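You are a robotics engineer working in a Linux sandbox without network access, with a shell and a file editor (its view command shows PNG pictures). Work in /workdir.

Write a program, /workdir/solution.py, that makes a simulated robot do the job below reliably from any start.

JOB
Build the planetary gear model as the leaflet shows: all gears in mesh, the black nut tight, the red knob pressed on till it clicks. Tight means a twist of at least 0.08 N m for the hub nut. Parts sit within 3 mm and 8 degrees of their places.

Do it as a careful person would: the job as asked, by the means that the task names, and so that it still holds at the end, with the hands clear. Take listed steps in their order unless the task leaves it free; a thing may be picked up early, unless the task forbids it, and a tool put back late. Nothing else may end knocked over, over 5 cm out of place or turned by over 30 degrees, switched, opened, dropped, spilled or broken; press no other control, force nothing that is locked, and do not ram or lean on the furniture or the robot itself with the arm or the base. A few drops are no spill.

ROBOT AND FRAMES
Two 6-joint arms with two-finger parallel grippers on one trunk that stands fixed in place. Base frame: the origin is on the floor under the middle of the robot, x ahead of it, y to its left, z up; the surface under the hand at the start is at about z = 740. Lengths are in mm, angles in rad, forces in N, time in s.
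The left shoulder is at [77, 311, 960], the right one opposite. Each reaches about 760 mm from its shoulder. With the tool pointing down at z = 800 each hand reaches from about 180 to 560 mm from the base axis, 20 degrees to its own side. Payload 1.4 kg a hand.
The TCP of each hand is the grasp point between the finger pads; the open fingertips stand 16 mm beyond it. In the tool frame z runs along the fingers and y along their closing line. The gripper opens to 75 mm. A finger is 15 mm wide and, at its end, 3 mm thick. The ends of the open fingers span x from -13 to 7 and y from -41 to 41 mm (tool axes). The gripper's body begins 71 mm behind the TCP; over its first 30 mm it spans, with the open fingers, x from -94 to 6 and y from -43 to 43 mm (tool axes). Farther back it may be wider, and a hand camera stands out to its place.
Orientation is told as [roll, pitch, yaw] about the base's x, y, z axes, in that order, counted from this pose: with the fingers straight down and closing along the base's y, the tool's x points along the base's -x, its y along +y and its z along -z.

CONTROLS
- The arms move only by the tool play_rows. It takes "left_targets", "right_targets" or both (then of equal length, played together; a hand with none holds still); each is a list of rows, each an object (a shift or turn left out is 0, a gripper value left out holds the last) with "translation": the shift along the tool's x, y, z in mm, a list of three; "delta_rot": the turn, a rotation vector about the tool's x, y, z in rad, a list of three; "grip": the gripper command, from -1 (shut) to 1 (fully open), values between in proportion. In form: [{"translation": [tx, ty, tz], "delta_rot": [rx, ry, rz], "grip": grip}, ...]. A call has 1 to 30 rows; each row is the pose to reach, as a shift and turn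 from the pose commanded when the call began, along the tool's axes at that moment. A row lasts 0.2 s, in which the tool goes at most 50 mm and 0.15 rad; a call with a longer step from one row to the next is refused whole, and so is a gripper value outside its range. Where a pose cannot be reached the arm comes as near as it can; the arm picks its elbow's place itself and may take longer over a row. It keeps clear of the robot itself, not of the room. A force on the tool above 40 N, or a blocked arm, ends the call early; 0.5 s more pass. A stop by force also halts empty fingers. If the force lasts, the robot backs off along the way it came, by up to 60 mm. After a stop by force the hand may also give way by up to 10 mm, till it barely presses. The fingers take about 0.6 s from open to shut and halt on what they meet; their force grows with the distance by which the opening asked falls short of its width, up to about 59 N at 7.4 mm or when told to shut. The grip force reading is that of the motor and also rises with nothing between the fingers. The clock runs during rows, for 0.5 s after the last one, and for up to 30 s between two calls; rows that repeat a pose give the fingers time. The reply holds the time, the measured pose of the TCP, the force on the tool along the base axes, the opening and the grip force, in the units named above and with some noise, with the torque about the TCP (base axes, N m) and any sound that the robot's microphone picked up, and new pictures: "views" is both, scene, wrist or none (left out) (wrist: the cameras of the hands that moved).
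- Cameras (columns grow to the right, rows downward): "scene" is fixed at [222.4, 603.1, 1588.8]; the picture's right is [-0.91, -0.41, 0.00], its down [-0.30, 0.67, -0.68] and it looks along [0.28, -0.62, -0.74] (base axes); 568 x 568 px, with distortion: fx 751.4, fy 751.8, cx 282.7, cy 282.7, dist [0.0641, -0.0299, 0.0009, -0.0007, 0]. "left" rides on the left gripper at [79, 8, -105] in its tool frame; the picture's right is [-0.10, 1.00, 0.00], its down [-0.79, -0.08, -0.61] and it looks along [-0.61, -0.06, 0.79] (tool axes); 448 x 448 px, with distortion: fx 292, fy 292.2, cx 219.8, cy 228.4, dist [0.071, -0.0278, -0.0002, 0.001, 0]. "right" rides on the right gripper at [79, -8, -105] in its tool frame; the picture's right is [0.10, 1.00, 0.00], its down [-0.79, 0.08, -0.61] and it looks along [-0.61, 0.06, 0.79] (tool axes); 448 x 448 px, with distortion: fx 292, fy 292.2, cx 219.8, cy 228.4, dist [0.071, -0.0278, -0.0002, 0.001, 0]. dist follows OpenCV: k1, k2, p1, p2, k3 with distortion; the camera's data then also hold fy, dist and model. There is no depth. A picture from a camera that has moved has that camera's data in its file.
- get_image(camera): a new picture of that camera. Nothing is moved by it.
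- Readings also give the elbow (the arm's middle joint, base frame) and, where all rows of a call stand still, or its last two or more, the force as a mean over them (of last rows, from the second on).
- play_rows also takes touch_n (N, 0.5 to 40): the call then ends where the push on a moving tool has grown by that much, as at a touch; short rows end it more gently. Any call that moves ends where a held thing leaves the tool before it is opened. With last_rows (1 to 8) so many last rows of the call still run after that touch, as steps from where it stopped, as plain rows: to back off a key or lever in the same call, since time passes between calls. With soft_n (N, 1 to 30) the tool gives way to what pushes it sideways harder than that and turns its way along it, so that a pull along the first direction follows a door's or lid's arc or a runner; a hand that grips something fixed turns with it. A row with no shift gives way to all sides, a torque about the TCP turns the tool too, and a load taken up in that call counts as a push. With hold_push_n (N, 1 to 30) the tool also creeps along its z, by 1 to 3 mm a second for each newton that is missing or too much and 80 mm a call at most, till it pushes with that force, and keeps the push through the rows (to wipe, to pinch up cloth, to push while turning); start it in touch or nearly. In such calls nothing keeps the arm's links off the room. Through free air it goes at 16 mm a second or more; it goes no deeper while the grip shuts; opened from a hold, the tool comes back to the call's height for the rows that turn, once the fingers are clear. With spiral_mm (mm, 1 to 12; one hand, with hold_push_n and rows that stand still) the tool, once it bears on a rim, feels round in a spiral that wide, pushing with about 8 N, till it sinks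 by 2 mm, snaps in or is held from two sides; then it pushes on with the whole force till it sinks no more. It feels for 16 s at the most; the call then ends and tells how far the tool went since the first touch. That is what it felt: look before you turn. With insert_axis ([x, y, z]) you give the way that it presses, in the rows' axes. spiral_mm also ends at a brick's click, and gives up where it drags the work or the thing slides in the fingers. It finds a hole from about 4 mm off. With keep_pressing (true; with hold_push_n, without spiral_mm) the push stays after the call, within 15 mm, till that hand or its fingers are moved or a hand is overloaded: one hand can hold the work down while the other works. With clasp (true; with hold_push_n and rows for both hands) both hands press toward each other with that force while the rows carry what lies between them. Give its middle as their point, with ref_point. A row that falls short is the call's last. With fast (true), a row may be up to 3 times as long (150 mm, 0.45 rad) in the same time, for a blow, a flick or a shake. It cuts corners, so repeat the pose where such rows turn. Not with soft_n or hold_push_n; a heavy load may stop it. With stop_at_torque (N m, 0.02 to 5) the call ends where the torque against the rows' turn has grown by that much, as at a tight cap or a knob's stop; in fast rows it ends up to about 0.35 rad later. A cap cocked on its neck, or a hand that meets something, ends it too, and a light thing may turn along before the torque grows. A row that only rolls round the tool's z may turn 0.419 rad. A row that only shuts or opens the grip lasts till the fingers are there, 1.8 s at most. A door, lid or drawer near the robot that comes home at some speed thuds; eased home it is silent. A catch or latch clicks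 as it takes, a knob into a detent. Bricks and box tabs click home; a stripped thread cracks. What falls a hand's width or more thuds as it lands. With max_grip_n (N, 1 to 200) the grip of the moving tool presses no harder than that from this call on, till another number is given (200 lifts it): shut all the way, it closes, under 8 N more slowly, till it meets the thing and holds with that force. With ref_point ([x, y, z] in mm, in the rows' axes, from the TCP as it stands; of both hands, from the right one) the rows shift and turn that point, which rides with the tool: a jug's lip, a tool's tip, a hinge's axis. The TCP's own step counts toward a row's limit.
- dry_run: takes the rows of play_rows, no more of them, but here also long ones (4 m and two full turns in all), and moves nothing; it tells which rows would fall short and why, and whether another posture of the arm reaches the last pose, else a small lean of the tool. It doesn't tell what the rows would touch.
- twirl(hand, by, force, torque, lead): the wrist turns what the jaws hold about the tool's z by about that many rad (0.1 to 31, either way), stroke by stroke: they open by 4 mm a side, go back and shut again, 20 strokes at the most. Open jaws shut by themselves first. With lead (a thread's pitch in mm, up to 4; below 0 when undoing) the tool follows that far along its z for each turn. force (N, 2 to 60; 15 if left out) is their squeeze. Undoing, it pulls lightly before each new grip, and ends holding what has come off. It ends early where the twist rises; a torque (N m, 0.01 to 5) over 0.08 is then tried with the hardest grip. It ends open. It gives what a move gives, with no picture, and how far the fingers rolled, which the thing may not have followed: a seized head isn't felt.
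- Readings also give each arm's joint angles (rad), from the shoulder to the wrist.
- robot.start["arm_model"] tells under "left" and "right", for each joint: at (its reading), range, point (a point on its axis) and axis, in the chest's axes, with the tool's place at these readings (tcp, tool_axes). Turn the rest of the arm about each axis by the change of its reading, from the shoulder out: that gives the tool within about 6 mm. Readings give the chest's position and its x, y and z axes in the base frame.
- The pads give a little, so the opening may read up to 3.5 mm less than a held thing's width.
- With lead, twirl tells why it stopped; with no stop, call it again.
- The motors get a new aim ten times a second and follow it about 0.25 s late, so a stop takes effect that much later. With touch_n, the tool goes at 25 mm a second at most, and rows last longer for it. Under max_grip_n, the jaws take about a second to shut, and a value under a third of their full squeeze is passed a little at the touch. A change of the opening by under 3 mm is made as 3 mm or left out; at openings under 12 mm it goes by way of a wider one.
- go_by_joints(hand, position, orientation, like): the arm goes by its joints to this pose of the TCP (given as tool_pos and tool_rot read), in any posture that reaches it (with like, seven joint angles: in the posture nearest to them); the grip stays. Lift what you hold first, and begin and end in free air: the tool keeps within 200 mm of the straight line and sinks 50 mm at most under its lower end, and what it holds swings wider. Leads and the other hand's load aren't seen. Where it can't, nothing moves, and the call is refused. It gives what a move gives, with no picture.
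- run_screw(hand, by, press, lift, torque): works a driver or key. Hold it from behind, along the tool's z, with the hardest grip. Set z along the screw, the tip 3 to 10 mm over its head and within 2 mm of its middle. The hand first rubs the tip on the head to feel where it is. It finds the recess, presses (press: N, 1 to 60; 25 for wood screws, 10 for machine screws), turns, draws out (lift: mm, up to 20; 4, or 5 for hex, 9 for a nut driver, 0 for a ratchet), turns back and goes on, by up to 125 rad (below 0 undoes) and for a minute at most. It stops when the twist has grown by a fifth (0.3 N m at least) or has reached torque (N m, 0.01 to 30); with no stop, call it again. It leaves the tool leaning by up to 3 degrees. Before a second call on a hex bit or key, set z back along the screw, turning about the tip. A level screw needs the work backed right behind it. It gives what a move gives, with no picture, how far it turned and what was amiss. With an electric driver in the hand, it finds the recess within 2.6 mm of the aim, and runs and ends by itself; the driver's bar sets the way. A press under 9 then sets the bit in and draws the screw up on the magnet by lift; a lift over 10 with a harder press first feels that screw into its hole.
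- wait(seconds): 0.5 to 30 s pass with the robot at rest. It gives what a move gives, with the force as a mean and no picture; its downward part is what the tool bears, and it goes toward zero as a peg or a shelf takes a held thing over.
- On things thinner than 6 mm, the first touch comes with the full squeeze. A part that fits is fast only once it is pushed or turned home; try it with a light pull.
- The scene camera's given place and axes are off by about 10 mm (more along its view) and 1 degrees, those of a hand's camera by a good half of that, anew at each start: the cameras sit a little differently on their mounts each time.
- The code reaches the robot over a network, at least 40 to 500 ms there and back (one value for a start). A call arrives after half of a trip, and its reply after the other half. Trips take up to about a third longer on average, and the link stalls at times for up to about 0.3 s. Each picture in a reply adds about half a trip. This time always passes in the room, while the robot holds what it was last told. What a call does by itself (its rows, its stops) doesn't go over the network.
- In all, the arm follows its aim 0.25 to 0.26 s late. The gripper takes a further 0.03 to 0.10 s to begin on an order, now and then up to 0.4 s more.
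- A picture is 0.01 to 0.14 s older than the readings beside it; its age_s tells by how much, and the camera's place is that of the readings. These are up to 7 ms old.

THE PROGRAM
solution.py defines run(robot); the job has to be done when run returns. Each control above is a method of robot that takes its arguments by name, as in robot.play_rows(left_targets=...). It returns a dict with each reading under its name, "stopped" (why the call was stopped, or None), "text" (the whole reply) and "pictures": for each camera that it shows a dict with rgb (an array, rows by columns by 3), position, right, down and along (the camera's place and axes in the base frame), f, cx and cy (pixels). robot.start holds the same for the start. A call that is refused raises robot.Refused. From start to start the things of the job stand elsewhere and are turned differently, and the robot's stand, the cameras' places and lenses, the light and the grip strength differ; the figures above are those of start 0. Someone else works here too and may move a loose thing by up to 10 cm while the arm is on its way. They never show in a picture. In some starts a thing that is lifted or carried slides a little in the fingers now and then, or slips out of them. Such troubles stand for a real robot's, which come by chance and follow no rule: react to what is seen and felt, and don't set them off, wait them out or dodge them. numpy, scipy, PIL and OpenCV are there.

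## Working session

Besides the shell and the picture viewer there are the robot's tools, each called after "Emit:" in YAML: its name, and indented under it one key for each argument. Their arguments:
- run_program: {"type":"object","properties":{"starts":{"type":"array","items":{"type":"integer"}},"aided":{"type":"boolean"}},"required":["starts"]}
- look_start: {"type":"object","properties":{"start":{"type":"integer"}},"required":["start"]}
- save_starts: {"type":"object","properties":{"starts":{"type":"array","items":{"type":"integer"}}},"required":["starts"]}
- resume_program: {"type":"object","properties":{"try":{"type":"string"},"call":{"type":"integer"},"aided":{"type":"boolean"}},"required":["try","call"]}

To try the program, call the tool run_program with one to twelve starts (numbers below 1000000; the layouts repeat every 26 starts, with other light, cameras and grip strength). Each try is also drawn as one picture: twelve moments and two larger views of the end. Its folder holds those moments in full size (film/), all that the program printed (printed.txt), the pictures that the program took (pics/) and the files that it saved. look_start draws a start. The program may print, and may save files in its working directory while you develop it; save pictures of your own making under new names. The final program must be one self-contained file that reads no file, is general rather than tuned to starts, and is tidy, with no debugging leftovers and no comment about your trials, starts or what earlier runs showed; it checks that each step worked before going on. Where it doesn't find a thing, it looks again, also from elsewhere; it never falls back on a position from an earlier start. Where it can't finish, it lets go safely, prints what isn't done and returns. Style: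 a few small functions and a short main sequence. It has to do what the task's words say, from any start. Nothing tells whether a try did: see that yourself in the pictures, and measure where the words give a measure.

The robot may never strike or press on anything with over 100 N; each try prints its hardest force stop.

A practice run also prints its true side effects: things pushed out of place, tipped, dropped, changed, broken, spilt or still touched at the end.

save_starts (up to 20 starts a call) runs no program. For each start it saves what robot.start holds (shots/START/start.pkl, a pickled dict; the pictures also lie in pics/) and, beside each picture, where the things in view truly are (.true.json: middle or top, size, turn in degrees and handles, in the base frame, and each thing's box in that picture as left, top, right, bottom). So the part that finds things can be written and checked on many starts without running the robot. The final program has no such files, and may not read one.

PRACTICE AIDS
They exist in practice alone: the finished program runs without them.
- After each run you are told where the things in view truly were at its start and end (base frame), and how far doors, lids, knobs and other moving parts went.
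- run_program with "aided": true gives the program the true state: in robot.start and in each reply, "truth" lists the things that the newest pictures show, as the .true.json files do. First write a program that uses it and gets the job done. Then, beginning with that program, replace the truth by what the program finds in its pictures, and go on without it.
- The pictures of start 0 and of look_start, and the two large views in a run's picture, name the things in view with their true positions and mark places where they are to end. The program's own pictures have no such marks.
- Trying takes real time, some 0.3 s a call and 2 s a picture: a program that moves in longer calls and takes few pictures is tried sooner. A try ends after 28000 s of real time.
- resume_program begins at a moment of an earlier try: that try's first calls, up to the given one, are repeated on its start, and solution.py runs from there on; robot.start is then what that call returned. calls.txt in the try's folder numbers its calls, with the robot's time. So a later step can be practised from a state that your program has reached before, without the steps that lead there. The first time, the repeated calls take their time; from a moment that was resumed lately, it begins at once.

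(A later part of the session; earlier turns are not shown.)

```bash
cd /workdir; cat src/h_plan.py src/i_work.py
```

```text
# ---------------------------------------------------------------- choosing the hand, the grip and the place

Grip = namedtuple("Grip", "frame width fits")  # the tool's frame in the part's; whether it will do for building in
Move = namedtuple("Move", "arm grip goal final")
PITCHES = np.array([0, 0.25, 0.45, 0.6, 0.72, 0.82])
PLAY = 16  # mm by which the fingers open wider than the part


def grips(width, spots, fits=True, pitches=PITCHES, frame=np.eye(4)):
    """Grips with the pads' middle at each (x, y, z, yaw), the tool pitched about the line on which they close."""
    return [Grip(frame @ flat(*spot) @ tipped(-pitch) @ DOWN @ pose(-PAD), width, fits and abs(pitch) < 0.3)
            for spot in spots for pitch in pitches]


def all_round(x, y, z, count=24, start=0.0):
    return [(x, y, z, start + yaw) for yaw in circle(count)]


LAID = inv(KNOB.rests[0])
RIGHTING = grips(18.8, [(6, 0, 9.4, np.pi)], False, [0.72], LAID)[0]  # a grip by which the lying knob can be stood up
GRIPS = {
    BASE: grips(7.6, all_round(0, 0, 57)),
    BEARING: grips(21, all_round(0, 0, 6.5)),
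    PLANET: grips(39.7, all_round(0, 0, 8, 12, np.pi / 12)),
    SUN: grips(20, all_round(0, 0, 23)) + grips(18, all_round(0, 0, 31), False, (0.9, 1.0)),
    RING: grips(13.4, [spot for angle in circle(18) + np.pi / 36 for spot in all_round(57.9 * np.cos(angle), 57.9 * np.sin(angle), 8, 2, angle + np.pi / 2)]),
    KEEPER: [grip for skew in (0, -0.35, 0.35) for x, y in PINS for grip in grips(19, all_round(x, y, 5.5, 2, np.arctan2(y, x) + skew), not skew)],
    CRANK: grips(26, all_round(0, 0, 5.5, 2)) + grips(6, all_round(52, 0, 16), False),
    NUT: grips(27.4, all_round(0, 0, 11)),
    KNOB: (grips(18.8, all_round(0, 0, 19)) + grips(18.8, all_round(6, 0, 9.4, 2), False, np.r_[PITCHES, -PITCHES[1:4]], LAID)
           + grips(26, all_round(0, 0, 9, 2, np.pi / 2), False, frame=LAID)),
}


def strain(arm, tools):
    """How awkward each of these tool frames is for the arm; infinite if it can't come down on it."""
    (joints, room), high, trunk = joints_of(arm.foot, tools), joints_of(arm.foot, raised(tools, 25))[1], off_trunk(tools)
    cost = 2 * np.arccos(np.clip(-tools[..., 2, 2], -1, 1)) + 0.15 * np.abs(joints[..., 5]) + 2 * np.maximum(0.35 - room, 0)
    return np.where((np.minimum(room, high) > 0.04) & (trunk > 12), cost + np.maximum(40 - trunk, 0) / 60, np.inf)


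def crowding(reliefs, tool, openings):
    """How close the hand comes to other things there, by a narrow and a wide relief; infinite if it would touch."""
    points = carry(tool, np.concatenate([hand_points(opening) for opening in openings]))
    narrow, wide = (relief.headroom(points) for relief in reliefs)
    return np.inf if narrow < -3.5 else 0.6 * (wide < -3.5)


def best_move(bench, arms, part, goals, costs, final):
    """The easiest way for one of the arms to take the part to one of the goals, or None."""
    reliefs, options, sunk = [Relief(bench.others(part), margin) for margin in (3, 8)], [], part.sunk
    for arm, grip in product(arms, GRIPS[part.kind]):
        tool = part.frame @ grip.frame
        cost = strain(arm, tool) if grip.fits or not final else np.inf
        if cost < np.inf and len(goals):
            cost += 6 * abs(tool[2, 1]) + 0.1 * length(gap(arm.tool, tool)[3:]) + 0.2 * arm.parked
            cost += crowding(reliefs, raised(tool, sunk), (grip.width, grip.width + PLAY))
            totals = cost + costs + strain(arm, goals @ grip.frame) * (1 + final)
            options += [(totals[index], Move(arm, grip, goals[index], final)) for index in totals.argsort()[:24]]
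    best, found = np.inf, None
    for cost, move in sorted(options, key=lambda option: option[0]):
        if cost >= best:
            break
        cost += crowding(reliefs, move.goal @ move.grip.frame, (move.grip.width, move.grip.width + 10))
        if cost < best:
            best, found = cost, move
    if found: log("plan", part.kind.name, found.arm.side, "final" if final else found.goal[:3, 3], "cost %.2f" % best, "tilt %.2f" % tilt_of(part.frame @ found.grip.frame @ DOWN), "rolls", [joints_of(found.arm.foot, f @ found.grip.frame)[0][5].round(1) for f in (part.frame, found.goal)])  # dev
    return found


def clear_of_trunk(frames):
    """Whether a base in each of these frames leaves the hand room at all its pins."""
    return (frames[..., 0, :2] @ np.transpose(PINS)).min(-1) + frames[..., 0, 3] > 291


def builders(bench):
    """The arms that reach all over the base with the fingers pointing down."""
    return [arm for arm in bench.arms if 250 < length((bench.base.centre - arm.foot)[:2]) < 435 and clear_of_trunk(bench.base.frame)]


def free_places(bench, part, rests, arms):
    """Frames in which the part would lie on bare table, handy for one of these arms; and what speaks against each."""
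    bare = (Relief(bench.others(part), 0).heights == TABLE) * bench.table
    cells = np.mgrid[0:480:20, 200:1200:20].reshape(2, -1).T
    room = cv2.distanceTransform(bare, cv2.DIST_L2, 5)[tuple(cells.T)] - part.kind.radius
    spots = cells + Relief.CORNER
    strays, ways = np.array([np.abs(length(spots - arm.foot[:2]) - 350) for arm in arms]), length(spots - part.centre[:2])
    costs = strays.min(0) / 100 + np.maximum((110 if part.kind is KNOB else 50) - room, 0) / 30 + ways / 1000 + (ways < 40)
    if part is bench.base:
        costs += np.minimum(strays.max(0), 100) / 50
    good = np.flatnonzero((room > (8 if part is bench.base else 22)) & (strays.min(0) < 75) & (spots[:, 0] > 240))
    good = good[costs[good].argsort()[:150]]
    middle = pose(-part.kind.middle * [1, 1, 0])
    turns = [flat(yaw=yaw) @ middle @ rest for yaw in circle(12) for rest in rests]
    frames = (np.array([flat(*spot, TABLE) for spot in spots[good]]).reshape(-1, 1, 4, 4) @ turns).reshape(-1, 4, 4)
    keep = clear_of_trunk(flat(-8) @ frames) | (part is not bench.base)
    return frames[keep], np.repeat(costs[good], len(turns))[keep]


def next_move(bench, arms, part, seats):
    """Straight to a seat if a grip allows it; else to a place on the table from which one will, upright if that can be done."""
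    takers, lying = len(seats) and builders(bench) or bench.arms, tilt_of(part.frame) > 1
    move = best_move(bench, arms, part, seats, 0, True)
    choices = [([np.eye(4)], [grip for grip in GRIPS[part.kind] if grip.fits]), (part.kind.rests[:1], [RIGHTING])]
    for rests, later in choices[:1 + lying]:
        if not move:
            goals, costs = free_places(bench, part, rests, takers)
            costs += 3 * np.min([strain(arm, goals @ grip.frame) for arm in takers for grip in later], 0)
            move = best_move(bench, arms, part, goals, costs, False)
    return move


def best_drag(bench, arms, part):
    """The arm, and the tool frames from and to which its shut fingertips can drag the part nearer: they come down
    beyond its hub and catch on that, or in its hole."""
    reliefs, points = [Relief(bench.others(part), margin) for margin in (3, 8)], part.points
    axis = part.centre if tilt_of(part.frame) > 1 else part.frame[:3, 3]
    radii, options, lift = length((points - axis)[:, :2]), [], [0, 0, part.sunk]
    for arm, side, lean, aside in product(arms, (-1, 1), np.arange(0.6, 1.2, 0.05), (0, -0.4, 0.4, -0.8, 0.8)):
        top = flat(*axis[:2], points[radii < radii.min() + 4, 2].max(), np.arctan2(*(axis - arm.foot)[1::-1]))
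        start = top @ flat(17 - radii.min()) @ tipped(-lean) @ flat(yaw=side * np.pi / 2) @ DOWN @ flat(-1, 0, -16)
        shift, cost = top[:3, :3] @ [-70 * np.cos(aside), 70 * np.sin(aside), 0], strain(arm, start)
        if cost < np.inf:
            cost += 2 * abs(aside) + 0.1 * length(gap(arm.tool, start)[3:])
            cost += 3 * (min(reliefs[1].headroom(points + lift + share * shift) for share in (0.5, 1)) < -5)
            cost += sum(crowding(reliefs, pose(lift + share * shift) @ start, (0,)) for share in (0, 0.5, 1))
        options.append((cost, arm, start, pose(shift) @ start))
    cost, *drag = min(options, key=lambda option: option[0])
    log("drag", part.kind.name, drag[0].side, "cost %.2f" % cost, "tilt %.2f" % tilt_of(drag[1] @ DOWN))  # dev
    if cost == np.inf:
        raise Mishap(f"the {part.kind.name} is out of reach")
    return drag


# ---------------------------------------------------------------- picking up and setting down

BASE_WEIGHT = 7.0


def review(bench, view, part):
    """Finds the part and its loose neighbours in the view; tells how far the part has gone."""
    for other in bench.parts:
        if other is not part and other.seat is None and length(other.centre - part.centre) < 70 + other.kind.radius + part.kind.radius:
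            if other.kind not in (RACK, BEARING) and not other.lost and (np.abs(view.project(other.centre) - view.centre) < 190).all():
                bench.locate(view, other)
                other.lost = False
    gone = bench.locate(view, part)
    if gone == np.inf:
        part.lost = True
        raise Mishap(f"the {part.kind.name} isn't where it was")
    return gone


def draw_near(bench, part):
    """Drags a part that no grip reaches toward the robot; if it stays behind, tries a little to either side."""
    arm, start, _ = best_drag(bench, bench.arms, part)
    arm.open(0)
    bench.go(arm, raised(start, 60))
    for aside in 0, -3.5, 3.5:
        if review(bench, arm.look(), part) > 30:
            return
        start = best_drag(bench, [arm], part)[1]
        bench.go(arm, raised(start, 25))
        arm.land(raised(start, 15), within=4)
        if review(bench, arm.look(), part) > 12:
            return
        start, end = np.array(best_drag(bench, [arm], part)[1:]) @ flat(aside)
        arm.sink(start, 15)
        log("   drag from", aside, gap(start, arm.tool)); arm.look()  # dev
        arm.follow([start] * 3 + [nudged(start, gap(start, end) * share) for share in np.linspace(0, 1, 24) ** 1.3], 2)
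        log("   drag to", gap(end, arm.tool))  # dev
        arm.rise(50)
    review(bench, arm.look(), part)


def grasp(arm, part, grip, rise=18):
    """Comes down round the part from rise mm above, and shuts the fingers on it."""
    goal = part.frame @ grip.frame
    for _ in range(3):
        arm.sink(goal, rise)
        miss = gap(arm.tool, goal)
        log("   sink", miss[:3], np.degrees(miss[3:]))  # dev
        if length(miss[:2]) < 2.2 and abs(miss[2]) < 3:
            break
    if length(miss[:3]) > 7:
        raise Mishap(f"the fingers don't get round the {part.kind.name}")
    arm.open(0)
    log("   shut", arm.opening, grip.width)  # dev
    if abs(arm.opening + 1 - grip.width) > 3.5:
        part.lost = part.seat is None
        arm.open(grip.width + PLAY)
        raise Mishap(f"the fingers missed the {part.kind.name}")
    arm.load, arm.hold = part, inv(arm.tool) @ part.frame
    arm.hold[1, 3] -= (arm.hold @ grip.frame)[1, 3]


def take(bench, part, seats):
    """Picks the part up with a grip that suits its next move, and gives that move; or only drags it nearer."""
    arms = bench.arms
    for height in 65, 28, 28, 28:
        move = next_move(bench, arms, part, seats) or next_move(bench, [arm for arm in bench.arms if arm not in arms], part, seats)
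        if not move:
            return draw_near(bench, part)
        arm, grip = move[:2]
        arm.open(grip.width + PLAY)
        bench.go(arm, raised(part.frame @ grip.frame, height))
        gone = review(bench, arm.look(), part)
        arms = [arm] if gone < 30 else bench.arms
        if height < 65 and gone < 8:
            break
    else:
        raise Mishap(f"the {part.kind.name} keeps moving")
    arm.land(raised(part.frame @ grip.frame, 20), within=3)
    grasp(arm, part, grip)
    arm.weight = BASE_WEIGHT * (part is bench.base)
    arm.rise(25, pace=6)
    return move


def check_hold(arm, view):
    """Measures how the load sits in the fingers."""
    if arm.opening < 3:
        raise Mishap(f"the {arm.load.kind.name} has slipped out")
    mesh, tries = joined([(arm.load.kind.mesh, inv(pose(PAD)) @ arm.hold)]), []
    for doubt, widths in ([2, 0.6, 1.2, 0.012, 0.03, 0.05], WIDE), ([5, 0.6, 4, 0.012, 0.12, 0.05], (12, 8) + WIDE):
        tries.append(fit([arm.own(view)], mesh, pose(PAD), doubt, widths=widths))
        log("  hold", view.number, gap(pose(PAD), tries[-1][0]) * [1, 1, 1, 57, 57, 57], "%.2f" % tries[-1][1])  # dev
        if tries[0][1] > FOUND:
            break
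    frame, support = tries[-1] if tries[-1][1] > tries[0][1] + 0.06 else tries[0]
    if support > 0.2:
        arm.hold = frame @ inv(pose(PAD)) @ arm.hold


def let_go(arm):
    part, arm.load, arm.weight = arm.load, None, 0.0
    if part:
        part.frame = arm.tool @ arm.hold
    with suppress(Mishap):
        arm.follow([raised(arm.tool, 0.5)])
    arm.open(min(arm.opening + 10, 75))
    arm.rise(35, pace=6)


def put_down(bench, arm, goal):
    """Sets the load on the table."""
    part = arm.load
    bench.go(arm, raised(goal @ inv(arm.hold), 35))
    if part is not bench.base:
        check_hold(arm, arm.look())
    arm.sink(goal @ inv(arm.hold), 20, depth=5)
    if arm.weight:
        arm.weight = 0.0
        arm.follow([goal @ inv(arm.hold)] * 5, np.linspace(-BASE_WEIGHT, 1, 5))
    log("   put", gap(arm.tool @ arm.hold, goal))  # dev
    let_go(arm)
    part.frame = on_table(part.frame)
    if part is bench.base:
        bench.set_base(part.frame)


def shift_base(bench):
    """Carries the base by its shaft to where an arm can build on it, and calibrates the arms there."""
    move = take(bench, bench.base, [])
    if move:
        put_down(bench, move.arm, move.goal)
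        bench.learn_arms()


def recover(bench):
    """After a mishap: sets down what is still held, notes where anything fell, and lifts the hands clear."""
    for arm in bench.arms:
        part = arm.load
        if part:
            arm.open(0)
        if part and arm.opening < 3:
            frame, arm.load, arm.weight = arm.tool @ arm.hold, None, 0.0
            part.frame, part.lost = on_table(frame), part.seat is None
        elif part and part.seat is None:
            arm.rise(20)
            goals, costs = free_places(bench, part, [part.kind.rests[0] if tilt_of(arm.tool @ arm.hold) > 1 else np.eye(4)], [arm])
            put_down(bench, arm, goals[(costs + strain(arm, goals @ inv(arm.hold))).argmin()])
        if arm.load or arm.tool[2, 3] < TABLE + 110:
            let_go(arm)
```

```bash
cd /workdir; cat src/j_build.py src/x_dev.py src/y_main.py src/z_res.py
```

```text
# ---------------------------------------------------------------- building in

# A step of the leaflet: the part; what it goes on, and its seat in that thing's frame; the height over the seat at
# which it meets that thing; the hardest push (N) that it may get; and the twist (rad) that helps it in.
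Step = namedtuple("Step", "kind host seat entry push twist")
STEPS = [*[Step(BEARING, BASE, flat(*pin, PLATE + 0.4), 26, 32, 0.05) for pin in PINS],
         *[Step(PLANET, BASE, flat(*pin, PLATE + 1.3), 18, 30, 0.1) for pin in PINS],
         Step(SUN, BASE, flat(z=PLATE + 0.5), 48, 12, 0.25),
         Step(RING, BASE, flat(z=PLATE + 0.5), 15, 5, 0.1),
         Step(KEEPER, BASE, flat(z=PLATE + 16.7), 13, 20, 0.03),
         Step(CRANK, SUN, flat(z=27.1), 11, 20, 0.15),
         Step(NUT, BASE, flat(z=PLATE + 44), 5, 6, 0),
         Step(KNOB, CRANK, flat(52, 0, 10), 10, 32, 0)]
NUT_HOME = PLATE + 37  # the height of the tight nut; its step's seat is where the thread begins


def stir(arm, goal, radius, twist, push):
    """Pushes the load toward its goal while circling and turning it to and fro, then eases off."""
    axis, phases = pose((goal @ arm.hold)[:3, 3]), np.linspace(0, 4 * np.pi, 26)
    swell, height = np.sin(phases / 4), max(gap(goal, arm.tool)[2], 0)
    frames = [axis @ flat(radius * size * np.cos(phase), radius * size * np.sin(phase), max(height - 2 * phase, 0), twist * np.sin(phase / 2))
              @ inv(axis) @ goal for phase, size in zip(phases, swell)]
    arm.follow(frames, push * np.minimum(2 * swell, 1))


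class Fitting:
    """One step of the leaflet, and how far it has got."""

    def __init__(self, bench, step):
        self.bench, self.step, self.seat, self.arm, self.part = bench, step, step.seat, None, None
        self.leeway = 1.5  # mm that the part may stand proud; more once pressing again hasn't helped

    @property
    def host(self):
        return self.bench.all(self.step.host)[0]

    @property
    def clicked(self):
        return any(arm.clicks for arm in self.bench.arms)

    def sight(self, view, turns=1):
        """Finds the base in the view, and how the host is turned on it."""
        self.bench.sight_base(view)
        if self.host is not self.bench.base:
            self.bench.settle(view, self.host, turns=turns)

    def note_seat(self):
        self.part.seat = inv(self.bench.base.frame) @ self.host.frame @ self.seat

    def line_up(self):
        """From a fresh picture: the tool's frame that brings the load to its seat, and how far the load is off it."""
        view = self.arm.look()
        check_hold(self.arm, view)
        self.sight(view)
        seat = self.host.frame @ self.seat
        return seat @ inv(self.arm.hold), gap(seat, self.arm.tool @ self.arm.hold)

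    def put_on(self):
        """Lines the load up over its seat, and lowers it onto its host."""
        arm, entry, goal = self.arm, self.step.entry, self.host.frame @ self.seat @ inv(self.arm.hold)
        for _ in range(4):
            self.bench.go(arm, raised(goal, entry + 32))
            goal, miss = self.line_up()
            if length(miss[:2]) < 12 and not self.bench.base.lost:
                arm.land(raised(goal, entry + 9), within=2.5)
                goal, miss = self.line_up()
                if length(miss[:2]) < 6 and not self.bench.base.lost:
                    return arm.sink(raised(goal, entry), depth=min(entry, 12))
        raise Mishap("the base isn't where it was")

    def press_home(self):
        """Works the load down, harder each time, till it goes no farther; tells how far it then stands over its seat."""
        step, height = self.step, np.inf
        for share in 0.1, 0.25, 0.45, 0.7, 1, 1, None:
            goal, miss = self.line_up()
            last, height = height, miss[2]
            log("   press", share, miss * [1, 1, 1, 57, 57, 57], truly(Part(step.kind, self.arm.tool @ self.arm.hold)))  # dev
            if length(miss[:2]) > 9:
                return np.inf
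            if not share or height < 3 and (self.clicked if step.kind is KNOB else last - height < 0.8):
                return height
            with suppress(Mishap):
                stir(self.arm, goal, 4 if height > step.entry - 3 else 1.5, step.twist, share * step.push)

    def centre_ring(self):
        """Moves the seated ring to the middle of the play that its teeth leave it."""
        for _ in range(3):
            goal, miss = self.line_up()
            log("   centre", miss * [1, 1, 1, 57, 57, 57], truly(Part(RING, self.arm.tool @ self.arm.hold)))  # dev
            if length(miss[:2]) < 1.3:
                return
            self.arm.sink(goal, 5)

    def insert(self):
        """Puts the load on and presses it home; lifts it off for a new try unless it has begun to sit tight."""
        for _ in range(3):
            self.put_on()
            self.note_seat()
            height = self.press_home()
            if height < 3 or self.step.kind in (BEARING, KNOB) and height < self.step.entry - 4:
                return
            self.part.seat = None
            self.arm.rise(self.step.entry + 15 - min(height, self.step.entry), pace=6)
        raise Mishap(f"the {self.step.kind.name} doesn't go on")

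    def seats(self):
        """All frames in which the part is in its place; a host that can turn is first looked at anew."""
        if self.host is not self.bench.base:
            for view in self.bench.views_of(self.host.centre, 190, 1):
                self.sight(view, 18 if self.host.kind is CRANK else 6)
        return self.step.seat @ np.array([flat(yaw=yaw) for yaw in circle({KEEPER: 3, CRANK: 6}.get(self.step.kind, 24))])

    def bring(self):
        """Takes a part of the step's kind and puts it in; or only brings it nearer to that. Tells whether it is in."""
        bench = self.bench
        part = min((part for part in bench.all(self.step.kind) if part.seat is None),
                   key=lambda part: length(part.centre - bench.base.centre) + 1000 * part.lost)
        if part.lost:
            bench.seek(part)
        seats, host = self.seats(), self.host.frame
        move = take(bench, part, host @ seats)
        if not move or not move.final:
            return move and put_down(bench, move.arm, move.goal)
        self.arm, self.part, self.seat = move.arm, part, inv(host) @ move.goal
        for arm in bench.arms:
            arm.clicks = 0
        self.insert()
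        if part.kind is RING:
            self.centre_ring()
        if part.kind is NUT:
            turn_nut(bench, self.arm, [])
        let_go(self.arm)
        return True

    def views(self):
        """Pictures of the part on its seat: from where the hand is, then from other sides."""
        yield self.arm.look()
        yield from self.bench.views_of(self.part.centre, 170 + self.part.kind.radius, 2)

    def check(self):
        """Tells whether the part sits home. Presses it again if it stands proud; gives it up if it isn't there."""
        bench, part, lowest = self.bench, self.part, np.inf
        for view in self.views():
            self.sight(view)
            self.note_seat()
            lowest = min(lowest, bench.settle(view, part, (0, 6, 12), part.kind.twins))
            if lowest < self.leeway and (self.clicked or part.kind is not KNOB):
                return True
        if lowest == np.inf:
            part.frame, part.seat, part.lost = on_table(part.frame), None, True
            raise Mishap(f"the {part.kind.name} isn't on its seat")
        part.frame, self.leeway = raised(bench.base.frame @ part.seat, lowest + 1), min(self.leeway + 0.8, 3)
        self.arm, grip = best_move(bench, bench.arms, part, part.frame[None], 0, True)[:2]
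        self.arm.open(grip.width + PLAY)
        bench.go(self.arm, raised(part.frame @ grip.frame, 20))
        grasp(self.arm, part, grip)
        self.press_home()
        let_go(self.arm)
        return False

    def attempt(self):
        if self.bench.base.lost:
            self.bench.seek(self.bench.base)
        if self.part and self.part.seat is not None:
            return self.check()
        if not builders(self.bench) and self.step.kind is not KNOB:
            return shift_base(self.bench)
        return self.bring() and self.check()


# ---------------------------------------------------------------- tightening the nut

def stroke(arm, frame, grip):
    """Tool frames along the longest clockwise turn that the arm can give a part in this frame."""
    tools = frame @ np.array([flat(yaw=yaw) for yaw in circle(56)]) @ grip
    rolls = joints_of(arm.foot, tools)[0][:, 5]
    order = (-rolls).argsort()
    runs = ndimage.label(((strain(arm, tools) < np.inf) & (np.abs(rolls) < 1.88))[order])[0]
    return tools[order][runs == np.bincount(runs, minlength=2)[1:].argmax() + 1]


def ahead_of(arm, tools):
    """The frames of a path from the one nearest to the tool on."""
    return tools[np.argmin([length(gap(arm.tool, tool)[3:]) for tool in tools]):]


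def turn_nut(bench, arm, twists):
    """Turns the held nut on to the stroke's end, the more slowly the nearer it is to home. Tells whether the twist
    rose well over those felt before, which hold the wrist's own friction."""
    frame = bench.base.frame @ arm.load.seat
    tools, rows = ahead_of(arm, stroke(arm, frame, inv(arm.hold))), 2 if arm.load.seat[2, 3] < NUT_HOME + 2 else 6
    for first in range(0, len(tools), rows):
        arm.follow(tools[first:first + rows], 2)
        twists.append(arm.reply[arm.side + "_torque"][2])
        if twists[-1] > np.percentile(twists, 40) + 0.24:
            log("   tight", np.round(twists[-12:], 2).tolist(), np.median(twists))  # dev
            return True
    log("   turned", np.round(twists[-6:], 2).tolist(), truly(arm.load))  # dev
    return False


def tighten(bench, twists):
    """Turns the nut down the shaft, stroke by stroke. Tells whether it is tight on the crank."""
    nut, grip = bench.all(NUT)[0], GRIPS[NUT][0]
    arm = max(bench.arms, key=lambda arm: len(stroke(arm, nut.frame, grip.frame)) - 6 * arm.parked)
    arm.open(grip.width + PLAY)
    bench.go(arm, raised(stroke(arm, nut.frame, grip.frame)[0], 25))
    tight = False
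    for _ in range(20):
        view = arm.look()
        if bench.sight_base(view) > 12:
            raise Mishap("the base has moved")
        height = bench.settle(view, nut, (0, -1))
        if height == np.inf:
            raise Mishap("the nut doesn't show on the shaft")
        nut.seat = raised(nut.seat, height)
        if tight:
            break
        nut.frame = stroke(arm, bench.base.frame @ nut.seat, grip.frame)[0] @ inv(grip.frame)
        grasp(arm, nut, grip, 10)
        tight = turn_nut(bench, arm, twists)
        arm.load = None
        arm.open(grip.width + PLAY)
        arm.follow(raised(ahead_of(arm, stroke(arm, nut.frame, grip.frame)[::-1]), 5))
    arm.rise(40)
    return tight and nut.seat[2, 3] < NUT_HOME + 2.5


import pickle, time, os, traceback  # dev
LOG = None if os.environ.get('DEVLIB') else open('log.txt', 'w')  # dev
PICS, TRUTH, T0 = [], {'calls': 0}, time.time()  # dev
np.set_printoptions(precision=1, suppress=True, linewidth=220, legacy='1.25')  # dev
def log(*things): print('%4d c%-4d' % (TRUTH.get('time', 0), TRUTH['calls']), *things, flush=True, file=LOG)  # dev
def remark(reply):  # dev
    TRUTH['time'] = reply['time']  # dev
    lines = [l for l in reply['text'].split('\n') if l and not l.startswith(('time', 'left_', 'right_', 'chest', 'left joints', 'right joints', 'stops so far'))]  # dev
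    if lines: log('   robot:', lines)  # dev
def keep(view):  # dev
    arm = view.arm; n = len(PICS); PICS.append(n)  # dev
    data = {k: getattr(view, k) for k in 'rgb focal centre dist pose tool joints opening'.split()}  # dev
    data.update(side=arm.side, offsets=arm.offsets.copy(), mount=arm.mount, time=TRUTH.get('time'), truth=TRUTH.get('truth'), load=arm.load and (arm.load.kind.name, arm.hold))  # dev
    data['parts'] = [(p.kind.name, p.frame) for p in TRUTH['bench'].parts] if 'bench' in TRUTH else []  # dev
    data['seats'] = [p.seat for p in TRUTH['bench'].parts]  # dev
    pickle.dump(data, open('v%03d.pkl' % n, 'wb')); view.number = n  # dev
class Spy:  # dev
    def __init__(self, robot): self.robot = robot; self.start = robot.start; self.Refused = robot.Refused; TRUTH['truth'] = robot.start.get('truth')  # dev
    def __getattr__(self, name):  # dev
        thing = getattr(self.robot, name)  # dev
        def call(**kw):  # dev
            TRUTH['calls'] += 1; reply = thing(**kw)  # dev
            if name == 'get_image': TRUTH['truth'] = reply.get('truth')  # dev
            return reply  # dev
        return call  # dev
def truly(part):  # dev
    near = [t for t in TRUTH.get('truth') or [] if t['name'].replace('gear base', 'base').replace('ball bearing', 'ball').replace('crank knob', 'knob').count(part.kind.name.replace('bearing', 'ball'))]  # dev
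    if not near: return ''  # dev
    t = min(near, key=lambda t: length(part.centre - t['centre']))  # dev
    return 'TRUE-me %s foot %s tilt %s yaw %s' % (t['centre'] - part.centre, t['foot_top_z'], t['tilt'], t['yaw'])  # dev
def checkpoint(bench, tag=''):  # dev
    P = bench.parts; ix = lambda p: p and P.index(p)  # dev
    pickle.dump(dict(parts=[(p.kind.name, p.frame, p.seat, p.lost) for p in P], table=bench.table, calls=TRUTH['calls'], arms=[dict({k: v for k, v in vars(a).items() if k not in ('robot', 'reply', 'partner')}, load=ix(a.load)) for a in bench.arms]), open('c%04d.pkl' % TRUTH['calls'], 'wb'))  # dev
    log('checkpoint', tag)  # dev
def restore(robot, path):  # dev
    d = pickle.load(open(path, 'rb')); b = Bench.__new__(Bench); TRUTH.update(bench=b, calls=d['calls'])  # dev
    K = {k.name: k for k in globals().values() if isinstance(k, Kind)}  # dev
    b.robot, b.table, b.sightings, b.parts, b.arms = robot, d['table'], [], [], []  # dev
    for k, f, s, l in d['parts']: p = Part(K[k], f); p.seat, p.lost = s, l; b.parts.append(p)  # dev
    for v in d['arms']: a = Arm.__new__(Arm); vars(a).update(v, robot=robot, load=v['load'] is not None and b.parts[v['load']] or None); b.arms.append(a)  # dev
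    b.arms[1].partner, b.arms[0].partner = b.arms; b.base = b.all(BASE)[0]; return b  # dev
# ---------------------------------------------------------------- the job

def persist(bench, name, action, attempts=12):
    """Repeats an action till it tells of success, putting things straight after each mishap."""
    trouble = "no attempt worked"
    for _ in range(attempts):
        checkpoint(bench, name)  # dev
        try:
            if action():
                return
        except Exception as mishap:
            trouble = mishap
            log("MISHAP", repr(mishap), '' if isinstance(mishap, Mishap) else traceback.format_exc())  # dev
            for _ in range(3):
                with suppress(Exception):
                    recover(bench)
                    break
                log("RECOVERY FAILED")  # dev
    raise Mishap(trouble)


def run(robot):
    robot = Spy(robot)  # dev
    bench = Bench(robot)
    jobs = [(f"the {step.kind.name} put on", Fitting(bench, step).attempt) for step in STEPS]
    jobs.insert(-1, ("the nut tightened", partial(tighten, bench, [])))
    jobs.insert(0, ("the parts found", bench.survey))
    try:
        while jobs:
            persist(bench, *jobs[0])
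            jobs.pop(0)
        print("The model is built.")
    except Mishap as trouble:
        print(f"Stopped: {trouble}. Not done:", ", ".join(name for name, _ in jobs))
    for arm in bench.arms:
        with suppress(Exception):
            bench.park(arm)
    checkpoint(bench, 'end')  # dev
def run(robot):
    bench = Bench(Spy(robot))
    persist(bench, 'survey', bench.survey)
    part = max(bench.all(PLANET) + bench.all(SUN), key=lambda p: min(length(p.centre - a.foot) for a in bench.arms))
    def ferry(part):
        if part.lost: bench.seek(part)
        move = take(bench, part, [])
        if move:
            put_down(bench, move.arm, move.goal)
            review(bench, move.arm.look(), part)
            return tilt_of(part.frame) < 1
    for part in part, bench.all(KNOB)[0]:
        with suppress(Mishap):
            persist(bench, part.kind.name, partial(ferry, part), 5)
```

```bash
cd /workdir/runs; for s in 26 27 28 29 30 31 32 33 34 35 36 37; do echo "=== $s"; wc -l 025_start$s/log.txt; grep -E "MISHAP|RECOVERY|robot:" 025_start$s/log.txt | cut -c1-220 | head -40; done
```

```text
=== 26
619 025_start26/log.txt
1495 c724     robot: ['heard: snap']
=== 27
498 025_start27/log.txt
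 585 c246  MISHAP Mishap('the planet keeps moving') 
 612 c262  MISHAP Mishap('the planet keeps moving') 
 643 c281  MISHAP Mishap('the planet keeps moving') 
 670 c297  MISHAP Mishap('the planet keeps moving') 
 697 c313  MISHAP Mishap('the planet keeps moving') 
 724 c329  MISHAP Mishap('the planet keeps moving') 
 750 c345  MISHAP Mishap('the planet keeps moving') 
 775 c361  MISHAP Mishap('the planet keeps moving') 
 803 c379  MISHAP Mishap('the planet keeps moving') 
 830 c395  MISHAP Mishap('the planet keeps moving') 
 860 c414  MISHAP Mishap('the planet keeps moving') 
 887 c430  MISHAP Mishap('the planet keeps moving') 
=== 28
1182 025_start28/log.txt
 417 c186     robot: ['stopped in row 12 (left hand): the force on the tool passed its limit at 40 N (the readings are from after the stop); the commanded pose is now the measured one']
 423 c190     robot: ['stopped in row 12 (left hand): the force on the tool passed its limit at 40 N (the readings are from after the stop); the commanded pose is now the measured one']
 762 c335  MISHAP Mishap("the planet doesn't go on") 
 968 c420     robot: ['stopped in row 8 (right hand): the force on the tool passed its limit at 40 N (the readings are from after the stop); the commanded pose is now the measured one']
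 980 c426  MISHAP Mishap("the planet doesn't go on") 
1188 c512  MISHAP Mishap("the planet doesn't go on") 
1392 c598  MISHAP Mishap("the planet doesn't go on") 
1597 c684  MISHAP Mishap("the planet doesn't go on") 
2655 c1191    robot: ['heard: snap']
=== 29
605 025_start29/log.txt
 583 c295  MISHAP Mishap("the sun isn't where it was") 
1388 c681     robot: ['heard: snap']
=== 30
564 025_start30/log.txt
 698 c322     robot: ['stopped in row 7 (right hand): the held thing left the tool; the commanded pose is now the measured one']
 698 c322  MISHAP Mishap('stopped in row 7 (right hand): the held thing left the tool; the commanded pose is now the measured one') 
1421 c658  MISHAP Mishap('the fingers missed the knob') 
1553 c717     robot: ['heard: snap']
=== 31
519 025_start31/log.txt
 908 c420  MISHAP Mishap('the keeper keeps moving') 
 932 c436  MISHAP Mishap('the keeper keeps moving') 
 956 c452  MISHAP Mishap('the keeper keeps moving') 
 980 c468  MISHAP Mishap('the keeper keeps moving') 
1004 c484  MISHAP Mishap('the keeper keeps moving') 
1028 c500  MISHAP Mishap('the keeper keeps moving') 
1052 c516  MISHAP Mishap('the keeper keeps moving') 
1076 c532  MISHAP Mishap('the keeper keeps moving') 
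1100 c548  MISHAP Mishap('the keeper keeps moving') 
1124 c564  MISHAP Mishap('the keeper keeps moving') 
1148 c580  MISHAP Mishap('the keeper keeps moving') 
1172 c596  MISHAP Mishap('the keeper keeps moving') 
=== 32
141 025_start32/log.txt
 424 c226  MISHAP Mishap('the bearing is out of reach') 
 429 c229  MISHAP Mishap('the bearing is out of reach') 
 434 c232  MISHAP Mishap('the bearing is out of reach') 
 434 c232  MISHAP Mishap('the bearing is out of reach') 
 434 c232  MISHAP Mishap('the bearing is out of reach') 
 434 c232  MISHAP Mishap('the bearing is out of reach') 
 434 c232  MISHAP Mishap('the bearing is out of reach') 
 434 c232  MISHAP Mishap('the bearing is out of reach') 
 434 c232  MISHAP Mishap('the bearing is out of reach') 
 434 c232  MISHAP Mishap('the bearing is out of reach') 
 434 c232  MISHAP Mishap('the bearing is out of reach') 
 434 c232  MISHAP Mishap('the bearing is out of reach') 
=== 33
293 025_start33/log.txt
 430 c199  MISHAP Mishap("the bearing isn't where it was") 
 522 c268  MISHAP Mishap('the bearing is nowhere to be seen') 
 608 c332  MISHAP Mishap('the bearing is nowhere to be seen') 
 693 c396  MISHAP Mishap('the bearing is nowhere to be seen') 
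 778 c460  MISHAP Mishap('the bearing is nowhere to be seen') 
 863 c524  MISHAP Mishap('the bearing is nowhere to be seen') 
 948 c588  MISHAP Mishap('the bearing is nowhere to be seen') 
1034 c653  MISHAP Mishap('the bearing is nowhere to be seen') 
1120 c717  MISHAP Mishap('the bearing is nowhere to be seen') 
1206 c782  MISHAP Mishap('the bearing is nowhere to be seen') 
1292 c847  MISHAP Mishap('the bearing is nowhere to be seen') 
1377 c911  MISHAP Mishap('the bearing is nowhere to be seen') 
=== 34
617 025_start34/log.txt
1514 c763     robot: ['heard: snap']
=== 35
612 025_start35/log.txt
1663 c751     robot: ['heard: snap']
=== 36
443 025_start36/log.txt
 162 c76   MISHAP Mishap("the bearing isn't where it was") 
 247 c116  MISHAP Mishap("the bearing isn't where it was") 
 352 c165  MISHAP Mishap("the bearing isn't where it was") 
 365 c174  MISHAP Mishap("the bearing isn't where it was") 
 378 c183  MISHAP Mishap("the bearing isn't where it was") 
 391 c192  MISHAP Mishap("the bearing isn't where it was") 
 666 c311  MISHAP Mishap("the planet isn't where it was") 
 744 c364  MISHAP Mishap("the planet isn't where it was") 
 772 c384  MISHAP Mishap("the planet isn't where it was") 
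 799 c404  MISHAP Mishap("the planet isn't where it was") 
 869 c451  MISHAP Mishap('the planet is nowhere to be seen') 
 936 c498  MISHAP Mishap('the planet is nowhere to be seen') 
 952 c510  MISHAP Mishap("the planet isn't where it was") 
1031 c563  MISHAP Mishap("the planet isn't where it was") 
1100 c610  MISHAP Mishap('the planet is nowhere to be seen') 
1168 c657  MISHAP Mishap('the planet is nowhere to be seen') 
1244 c710  MISHAP Mishap("the planet isn't where it was") 
=== 37
984 025_start37/log.txt
 142 c75      robot: ['stopped in row 5 (right hand): the held thing left the tool; the commanded pose is now the measured one']
 142 c75   MISHAP Mishap('stopped in row 5 (right hand): the held thing left the tool; the commanded pose is now the measured one') 
 283 c150  MISHAP Mishap("the base isn't where it was") 
1855 c900  MISHAP Mishap("the knob isn't on its seat") 
1901 c926  MISHAP Mishap("the fingers don't get round the knob") 
1938 c945  MISHAP Mishap("the fingers don't get round the knob") 
1974 c964  MISHAP Mishap("the fingers don't get round the knob") 
2174 c1054 MISHAP Mishap("the knob isn't on its seat") 
2295 c1109    robot: ['heard: snap']
```

```bash
cd /workdir/runs; ls 025_start27 | grep -v '^[vc][0-9]' ; df -h /workdir | tail -1; du -sh /workdir/runs; cat 025_start27/printed.txt
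```

```text
calls.txt
film
film.png
log.txt
pics
printed.txt
solution.py
/dev/vda        252G  5.8G   76G   8% /
4.1G	/workdir/runs
Stopped: the planet keeps moving. Not done: the planet put on, the planet put on, the sun put on, the ring put on, the keeper put on, the crank put on, the nut put on, the nut tightened, the knob put on
```

```bash
cd /workdir/runs; grep -n "keeps moving" 025_start27/log.txt | head -2; awk 'NR>=120 && NR<=215' 025_start27/log.txt | cut -c1-230; grep calibrated 025_start27/log.txt
```

```text
247: 585 c246  MISHAP Mishap('the planet keeps moving') 
269: 612 c262  MISHAP Mishap('the planet keeps moving') 
 315 c131    base 46 [ 0.1 -0.1  0.1  0.   0.  -0. ] 0.56
 315 c131     press 1 [ 0.5 -0.4 -0.1 -0.3  0.4 -0.7] TRUE-me [16.9  4.3 -0.5] foot [755.0, 762.0] tilt 0 yaw -10.0
 321 c135    base 47 [ 0.4 -1.3 -0.5 -0.2 -0.2 -0.3] 0.58
 321 c135    settle 47 bearing [-0.2  0.1  0.9 -0.5 -0.3  1.5] 0.44 TRUE-me [17.1  5.2 -1. ] foot [755.0, 762.0] tilt 0 yaw -10.0
 321 c135  checkpoint the bearing put on
 321 c135  plan bearing left [290. -40. 740.] cost 1.38 tilt 0.01 rolls [0.9, -0.1]
 333 c140  rack [448.2  54.6 738.5] [-0.4  0.8 87.7] 0.58
 333 c140    bearing [450.8 107.1 749.7] 1.0 0.56 TRUE-me [9.1 4.9 1.8] foot [752.0, 759.0] tilt 0 yaw -90.0
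 333 c140    noticed 48 bearing [450.9 107.1 753.2] [-1.  -0.1  0.5] TRUE-me [9.1 4.9 1.8] foot [752.0, 759.0] tilt 0 yaw -90.0
 333 c140  plan bearing left final cost 3.74 tilt 0.23 rolls [0.9, -0.4]
 337 c143  rack [447.5  53.3 738.3] [-0.1  0.3 87.3] 0.64
 337 c143    bearing [450.7 105.8 750. ] 1.0 0.64 TRUE-me [9.3 6.2 1.5] foot [752.0, 759.0] tilt 0 yaw -90.0
 337 c143    noticed 49 bearing [450.7 105.8 753.5] [-0.1 -1.3  0.3] TRUE-me [9.3 6.2 1.5] foot [752.0, 759.0] tilt 0 yaw -90.0
 341 c144     land [2.6 0.5 1.5] [-0.2 -0.5  0.4] [-3.5  3.6 -0.2  5.8 -1.1 -3.5] [ 1.4 -1.4  0.1 -2.3  0.5  1.4]
 345 c145     sink [ 2.   0.9 -0.2] [-0.1 -0.   0.4]
 348 c146     sink [ 2.1  1.1 -0.1] [ 0.1 -0.2  0.3]
 352 c147     sink [2.5 1.  0.3] [-0.1 -0.5  0.3]
 353 c148     shut 20.3 21
 364 c153    hold 50 [-0.1 -0.3  0.1 -0.1  0.3  1. ] 0.60
 364 c153    base 50 [ 1.9  1.4 -0.1  0.1  0.1  0.1] 0.60
 368 c154     land [ 2.3 -1.1  4.1] [-0.2 -0.2  0.2] [ -2.7  -6.1  28.3 -16.9  -1.2  -0.9] [  2.5   1.  -11.2   4.5   0.9   1.8]
 372 c155     land [ 0.7  0.4 -1.1] [ 0.2 -0.   0.1] [-0.9 -5.2  6.3 -3.2 -2.  -1. ] [  2.8   3.1 -13.8   5.7   1.7   2.1]
 372 c156    hold 51 [ 0.1 -0.  -0.1 -0.   0.1  0.2] 0.59
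 372 c156    base 51 [-0.2 -0.5  0.5 -0.   0.  -0.2] 0.60
 376 c158    hold 52 [ 0.  -0.  -0.1 -0.1 -0.1  0.7] 0.59
 376 c158    base 52 [ 0.1 -0.3 -0.7 -0.   0.   0. ] 0.59
 376 c158     press 0.1 [-0.  -0.5 23.1 -0.3 -0.3 -0.6] TRUE-me [15.5  2.9 -1. ] foot [777.0, 785.0] tilt 1 yaw 156.0
 384 c160    hold 53 [ 0.1  0.  -0.1  0.1  0.1  0.1] 0.58
 384 c160    base 53 [ 0.6  0.2  0.7 -0.  -0.   0. ] 0.60
 384 c160     press 0.25 [ 0.2 -0.5 22.4 -0.8 -0.  -0. ] TRUE-me [14.7  2.7 -2. ] foot [776.0, 784.0] tilt 2 yaw 157.0
 391 c162    hold 54 [-0.   0.   0.   0.1  0.2 -0.3] 0.57
 391 c162    base 54 [-0.  -0.1 -0.2  0.   0.   0. ] 0.60
 391 c162     press 0.45 [ 0.3 -0.5 19.5 -0.3  0.3  0. ] TRUE-me [14.6  2.9 -1. ] foot [774.0, 781.0] tilt 2 yaw 157.0
 398 c164    hold 55 [ 0.  -0.   0.1  0.   0.1  0.1] 0.49
 398 c164    base 55 [ 0.6  0.5  0.8 -0.  -0.   0.2] 0.59
 398 c164     press 0.7 [ 0.  -0.   3.9 -0.2 -0.1 -0.9] TRUE-me [14.3  2.  -2.1] foot [758.0, 766.0] tilt 2 yaw 156.0
 405 c166    hold 56 [-0.1 -0.   0.1  0.  -0.2  0.1] 0.49
 405 c166    base 56 [-2.1 -0.7 -1.   0.   0.  -0.3] 0.59
 405 c166     press 1 [ 0.1 -0.2  3.9 -0.1 -0.1 -0.6] TRUE-me [16.3  2.8 -1.1] foot [758.0, 766.0] tilt 1 yaw 156.0
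 412 c168    hold 57 [-0.  -0.   0.   0.1 -0.3 -0.1] 0.50
 412 c168    base 57 [ 0.2  0.1  0.4 -0.  -0.   0.1] 0.58
 412 c168     press 1 [-0.  -0.5  3.8 -0.4 -0.2 -0.9] TRUE-me [16.3  3.  -1.4] foot [758.0, 766.0] tilt 1 yaw 156.0
 420 c170    hold 58 [-0.1  0.   0.1  0.  -0.  -0. ] 0.49
 420 c170    base 58 [-0.5 -0.3 -0.8  0.   0.  -0.1] 0.58
 420 c170     press None [-0.1 -0.8  3.7 -0.1 -0.2 -0.7] TRUE-me [16.7  3.6 -0.6] foot [758.0, 766.0] tilt 1 yaw 156.0
 426 c174    base 59 [ 1.2  1.   0.4 -0.  -0.   0.1] 0.59
 426 c174    settle 59 bearing [ 0.2 -0.1  4.4  0.2  0.2 -0.6] 0.63 TRUE-me [15.3  2.  -1.6] foot [758.0, 766.0] tilt 1 yaw 156.0
 444 c182    base 60 [-0.4 -0.6 -0.3  0.  -0.2  0. ] 0.55
 444 c182    settle 60 bearing [-0.   0.   3.9 -0.1  0.  -0.8] 0.42 TRUE-me [15.9  2.5 -0.7] foot [758.0, 766.0] tilt 1 yaw 156.0
 444 c182    base 61 [-0.9 -1.3  1.1  0.   0.1 -0.2] 0.55
 444 c182    settle 61 bearing [ 0.1 -0.3  3.8 -0.3  0.2  0.4] 0.41 TRUE-me [16.7  4.  -1.8] foot [758.0, 766.0] tilt 1 yaw 156.0
 444 c182  plan bearing right final cost 1.58 tilt 0.00 rolls [0.8, 0.8]
 456 c187     sink [ 0.6 -0.6  1.4] [ 0.1 -0.  -0. ]
 457 c188     shut 20.6 21
 457 c189    hold 62 [ 0.6  0.   1.3  0.   1.5 -0.3] 0.41
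 457 c189    base 62 [-0.4 -0.6  0.  -0.  -0.  -0.1] 0.57
 457 c189     press 0.1 [-0.1 -0.3  3.7 -1.3  0.3  0.9] TRUE-me [17.2  4.4 -1.7] foot [758.0, 766.0] tilt 1 yaw 156.0
 465 c191    hold 63 [-0.3  0.1  0.6  0.   1.  -0.2] 0.39
 465 c191    base 63 [ 0.4 -0.2 -0.2  0.  -0.  -0.2] 0.58
 465 c191     press 0.25 [-0.   0.1  2.6 -1.5  0.5 -0.1] TRUE-me [16.8  4.1 -0.4] foot [758.0, 765.0] tilt 1 yaw 155.0
 472 c193    hold 64 [-0.2  0.1  0.4  0.1  0.4 -0.1] 0.34
 472 c193    hold 64 [-0.4  0.1  0.7  0.1  0.6 -0. ] 0.33
 472 c193    base 64 [-0.3  0.2  0.3 -0.   0.   0.1] 0.57
 472 c193     press 0.45 [ 0.1  0.3  1.6 -0.6  0.1 -0.4] TRUE-me [17.   3.7 -0.7] foot [757.0, 765.0] tilt 1 yaw 154.0
 479 c195    hold 65 [-0.1 -0.  -0.   0.1 -0.   0.2] 0.32
 479 c195    hold 65 [-0.2  0.   0.1  0.1  0.  -0. ] 0.31
 479 c195    base 65 [-0.  -1.  -0.4 -0.   0.  -0.1] 0.57
 479 c195     press 0.7 [ 0.1  0.6 -0.8 -0.1  0.1 -0.6] TRUE-me [16.9  4.4  0.1] foot [755.0, 762.0] tilt 2 yaw 154.0
 486 c197    hold 66 [-0.1 -0.1  0.   0.   0.5  0. ] 0.34
 486 c197    hold 66 [ 0.4 -0.1  0.4 -0.  -6.7  0. ] 0.34
 486 c197    base 66 [-0.2  0.4  0.2 -0.  -0.   0.1] 0.56
 486 c197     press 1 [ 0.3  0.5 -0.9 -0.5  0.1 -0.6] TRUE-me [17.  4.  0.] foot [755.0, 762.0] tilt 1 yaw 154.0
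 492 c200  checkpoint the bearing put on
 492 c201    base 67 [ 0.5 -1.1  0.6  0.  -0.   0.1] 0.58
 492 c201    settle 67 bearing [ 0.2 -0.1  0.3 -0.2  0.1  0.1] 0.37 TRUE-me [16.7  5.8 -1.8] foot [755.0, 762.0] tilt 1 yaw 154.0
 492 c201  checkpoint the planet put on
 492 c201  plan planet right final cost 0.31 tilt 0.01 rolls [0.5, -0.6]
 500 c205    notice planet ['0.47', '0.47']
 500 c205    noticed 68 planet [356.6   1.5 751.3] [-3.1 -3.8 -0.1] TRUE-me [12.4  5.5 -3.3] foot [740.0, 755.0] tilt 0 yaw -162.0
 500 c205  plan planet right final cost 0.27 tilt 0.00 rolls [0.0, -0.6]
 504 c208    notice planet ['0.47', '0.48']
 504 c208    noticed 69 planet [356.4   2.1 750.9] [-0.2  0.7 -0.4] TRUE-me [12.6  4.9 -2.9] foot [740.0, 755.0] tilt 0 yaw -162.0
 509 c209     land [-0.6 -1.1 -1.6] [-0.2  0.4 -0.1] [ 1.9 -4.8  1.  -3.  -2.6  0.5] [ 3.6  2.1 -6.9  2.1 -1.   2. ]
 512 c210     sink [ 0.4 -1.5 -1. ] [-0.3 -0.  -0.1]
 513 c211     shut 38.9 39.7
 523 c216    hold 70 [ 0.   0.2  0.   0.1 -0.2 -0.3] 0.40
 523 c216    base 70 [ 1.2  4.  -1.  -0.  -0.   0.6] 0.57
 528 c217     land [-0.2  0.3  1.9] [ 0.1 -0.1 -0. ] [-0.2  7.  -1.  -3.8 -1.4  0.5] [ 3.7 -0.7 -6.5  3.6 -0.5  1.8]
 528 c218    hold 71 [-0.3 -0.   0.3  0.  -0.  -0.2] 0.38
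 528 c218    base 71 [-0.4  0.3 -0.3 -0.   0.  -0.1] 0.56
 533 c220    hold 72 [-0.2  0.   0.1 -0.1 -0.3  0.2] 0.33
 533 c220    hold 72 [-0.3  0.   0.2 -0.1 -0.4  0.1] 0.33
 533 c220    base 72 [-0.4 -0.1 -0.2 -0.   0.  -0.1] 0.51
 533 c220     press 0.1 [-0.1 -0.1  5.7 -0.1 -0.1 -0.1] TRUE-me [17.5  3.8 -0.9] foot [761.0, 777.0] tilt 1 yaw 125.0
 540 c222    hold 73 [-0.  -0.   0.1 -0.1 -0.2 -0.3] 0.32
 540 c222    hold 73 [-0.3 -0.   0.4 -0.  -0.4 -0.3] 0.32
 125 c64   calibrated 0.86 [(array([-25.9,  -0. ,  10. ,  56. ,  14.1, -25.9]), array([ 3.6, -2.1,  0.1, -9.7, -4.6,  1.5])), (array([-27.1,   2.9, -10.5,  24.1,  28.1, -36.1]), array([ 3.1, -1.3, -1.7,  9. ,  4.4,  3.6]))] TRUE-me [17.   4.3 -1. ] foot [740.0, 804.0] tilt 0 yaw -160.0
```

```bash
cd /workdir/runs; n=$(grep -n "keeps moving" 025_start31/log.txt | head -1 | cut -d: -f1); awk -v a=$((n-18)) -v b=$((n+16)) 'NR>=a && NR<=b' 025_start31/log.txt | cut -c1-230; grep calibrated 025_start31/log.txt
```

```text
 872 c400    hold 112 [-0.  0.  0.  0. -0. -0.] 0.48
 872 c400    base 112 [0.  0.1 0.  0.  0.  0. ] 0.45
 872 c400     centre [-0.5  1.   0.1  0.1  0.5 -0.2] TRUE-me [16.1 -2.9 -2.2] foot [754.0, 770.0] tilt 0 yaw 85.0
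 878 c404    base 113 [ 0.4  0.1 -0.2 -0.   0.   0.1] 0.49
 878 c404    settle 113 ring [-0.5  1.1  0.3  0.1  0.2  9.7] 0.56 TRUE-me [15.7 -3.1 -3.2] foot [754.0, 769.0] tilt 0 yaw 85.0
 878 c404  checkpoint the keeper put on
 878 c404  plan keeper left [310. -60. 740.] cost 2.06 tilt 0.25 rolls [0.2, -0.4]
 893 c410    notice keeper ['0.64', '0.63']
 893 c410    noticed 114 keeper [619.9 145.  742.5] [16.  1. -2.] TRUE-me [ -7.9 -12.    1.5] foot [740.0, 749.0] tilt 0 yaw 105.0
 893 c410  plan keeper left [310. -60. 740.] cost 2.46 tilt 0.45 rolls [0.2, -0.4]
 898 c413    notice keeper ['0.64', '0.64']
 898 c413    noticed 115 keeper [606.9 143.8 740.3] [-13.1  -1.2  -2.2] TRUE-me [  5.1 -10.8   3.7] foot [740.0, 749.0] tilt 0 yaw 105.0
 898 c413  plan keeper left [310. -60. 740.] cost 1.98 tilt 0.24 rolls [0.2, -0.4]
 903 c417    notice keeper ['0.62', '0.62']
 903 c417    noticed 116 keeper [619.2 145.5 741.9] [12.3  1.6  1.6] TRUE-me [ -7.2 -12.5   2.1] foot [740.0, 749.0] tilt 0 yaw 105.0
 903 c417  plan keeper left [310. -60. 740.] cost 2.45 tilt 0.45 rolls [0.2, -0.4]
 908 c420    notice keeper ['0.63', '0.64']
 908 c420    noticed 117 keeper [606.5 143.6 740. ] [-12.7  -1.8  -1.9] TRUE-me [  5.5 -10.6   4. ] foot [740.0, 749.0] tilt 0 yaw 105.0
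 908 c420  MISHAP Mishap('the keeper keeps moving') 
 913 c423  checkpoint the keeper put on
 913 c423  plan keeper left [310. -60. 740.] cost 1.96 tilt 0.24 rolls [0.2, -0.4]
 917 c426    notice keeper ['0.63', '0.63']
 917 c426    noticed 118 keeper [621.5 145.2 743. ] [15.1  1.5  3. ] TRUE-me [ -9.5 -12.2   1. ] foot [740.0, 749.0] tilt 0 yaw 105.0
 917 c426  plan keeper left [310. -60. 740.] cost 2.44 tilt 0.45 rolls [0.2, -0.4]
 922 c429    notice keeper ['0.64', '0.64']
 922 c429    noticed 119 keeper [607.2 143.8 740.6] [-14.3  -1.4  -2.4] TRUE-me [  4.8 -10.8   3.4] foot [740.0, 749.0] tilt 0 yaw 105.0
 922 c429  plan keeper left [310. -60. 740.] cost 1.98 tilt 0.24 rolls [0.2, -0.4]
 928 c433    notice keeper ['0.62', '0.62']
 928 c433    noticed 120 keeper [618.8 144.7 742.1] [11.6  0.8  1.5] TRUE-me [ -6.8 -11.7   1.9] foot [740.0, 749.0] tilt 0 yaw 105.0
 928 c433  plan keeper left [310. -60. 740.] cost 2.44 tilt 0.45 rolls [0.2, -0.4]
 932 c436    notice keeper ['0.65', '0.64']
 932 c436    noticed 121 keeper [606.5 143.7 740.2] [-12.3  -1.   -1.9] TRUE-me [  5.5 -10.7   3.8] foot [740.0, 749.0] tilt 0 yaw 105.0
 932 c436  MISHAP Mishap('the keeper keeps moving') 
 938 c439  checkpoint the keeper put on
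 938 c439  plan keeper left [310. -60. 740.] cost 1.96 tilt 0.24 rolls [0.2, -0.4]
 110 c60   calibrated 0.59 [(array([  1. ,  -4.3,  10.7,  30.2,   0.3, -22. ]), array([-3.8, -0.9, -0.4, -1.3,  0.9, -1.1])), (array([12.6, 13.3,  6. , 65.5, 10.8, 21.2]), array([ 6.9, -1.2, -9. , 11.3,  2.4,  0.5]))] TRUE-me [12.6 -1.8 -1. ] foot [740.0, 804.0] tilt 0 yaw 85.0
```

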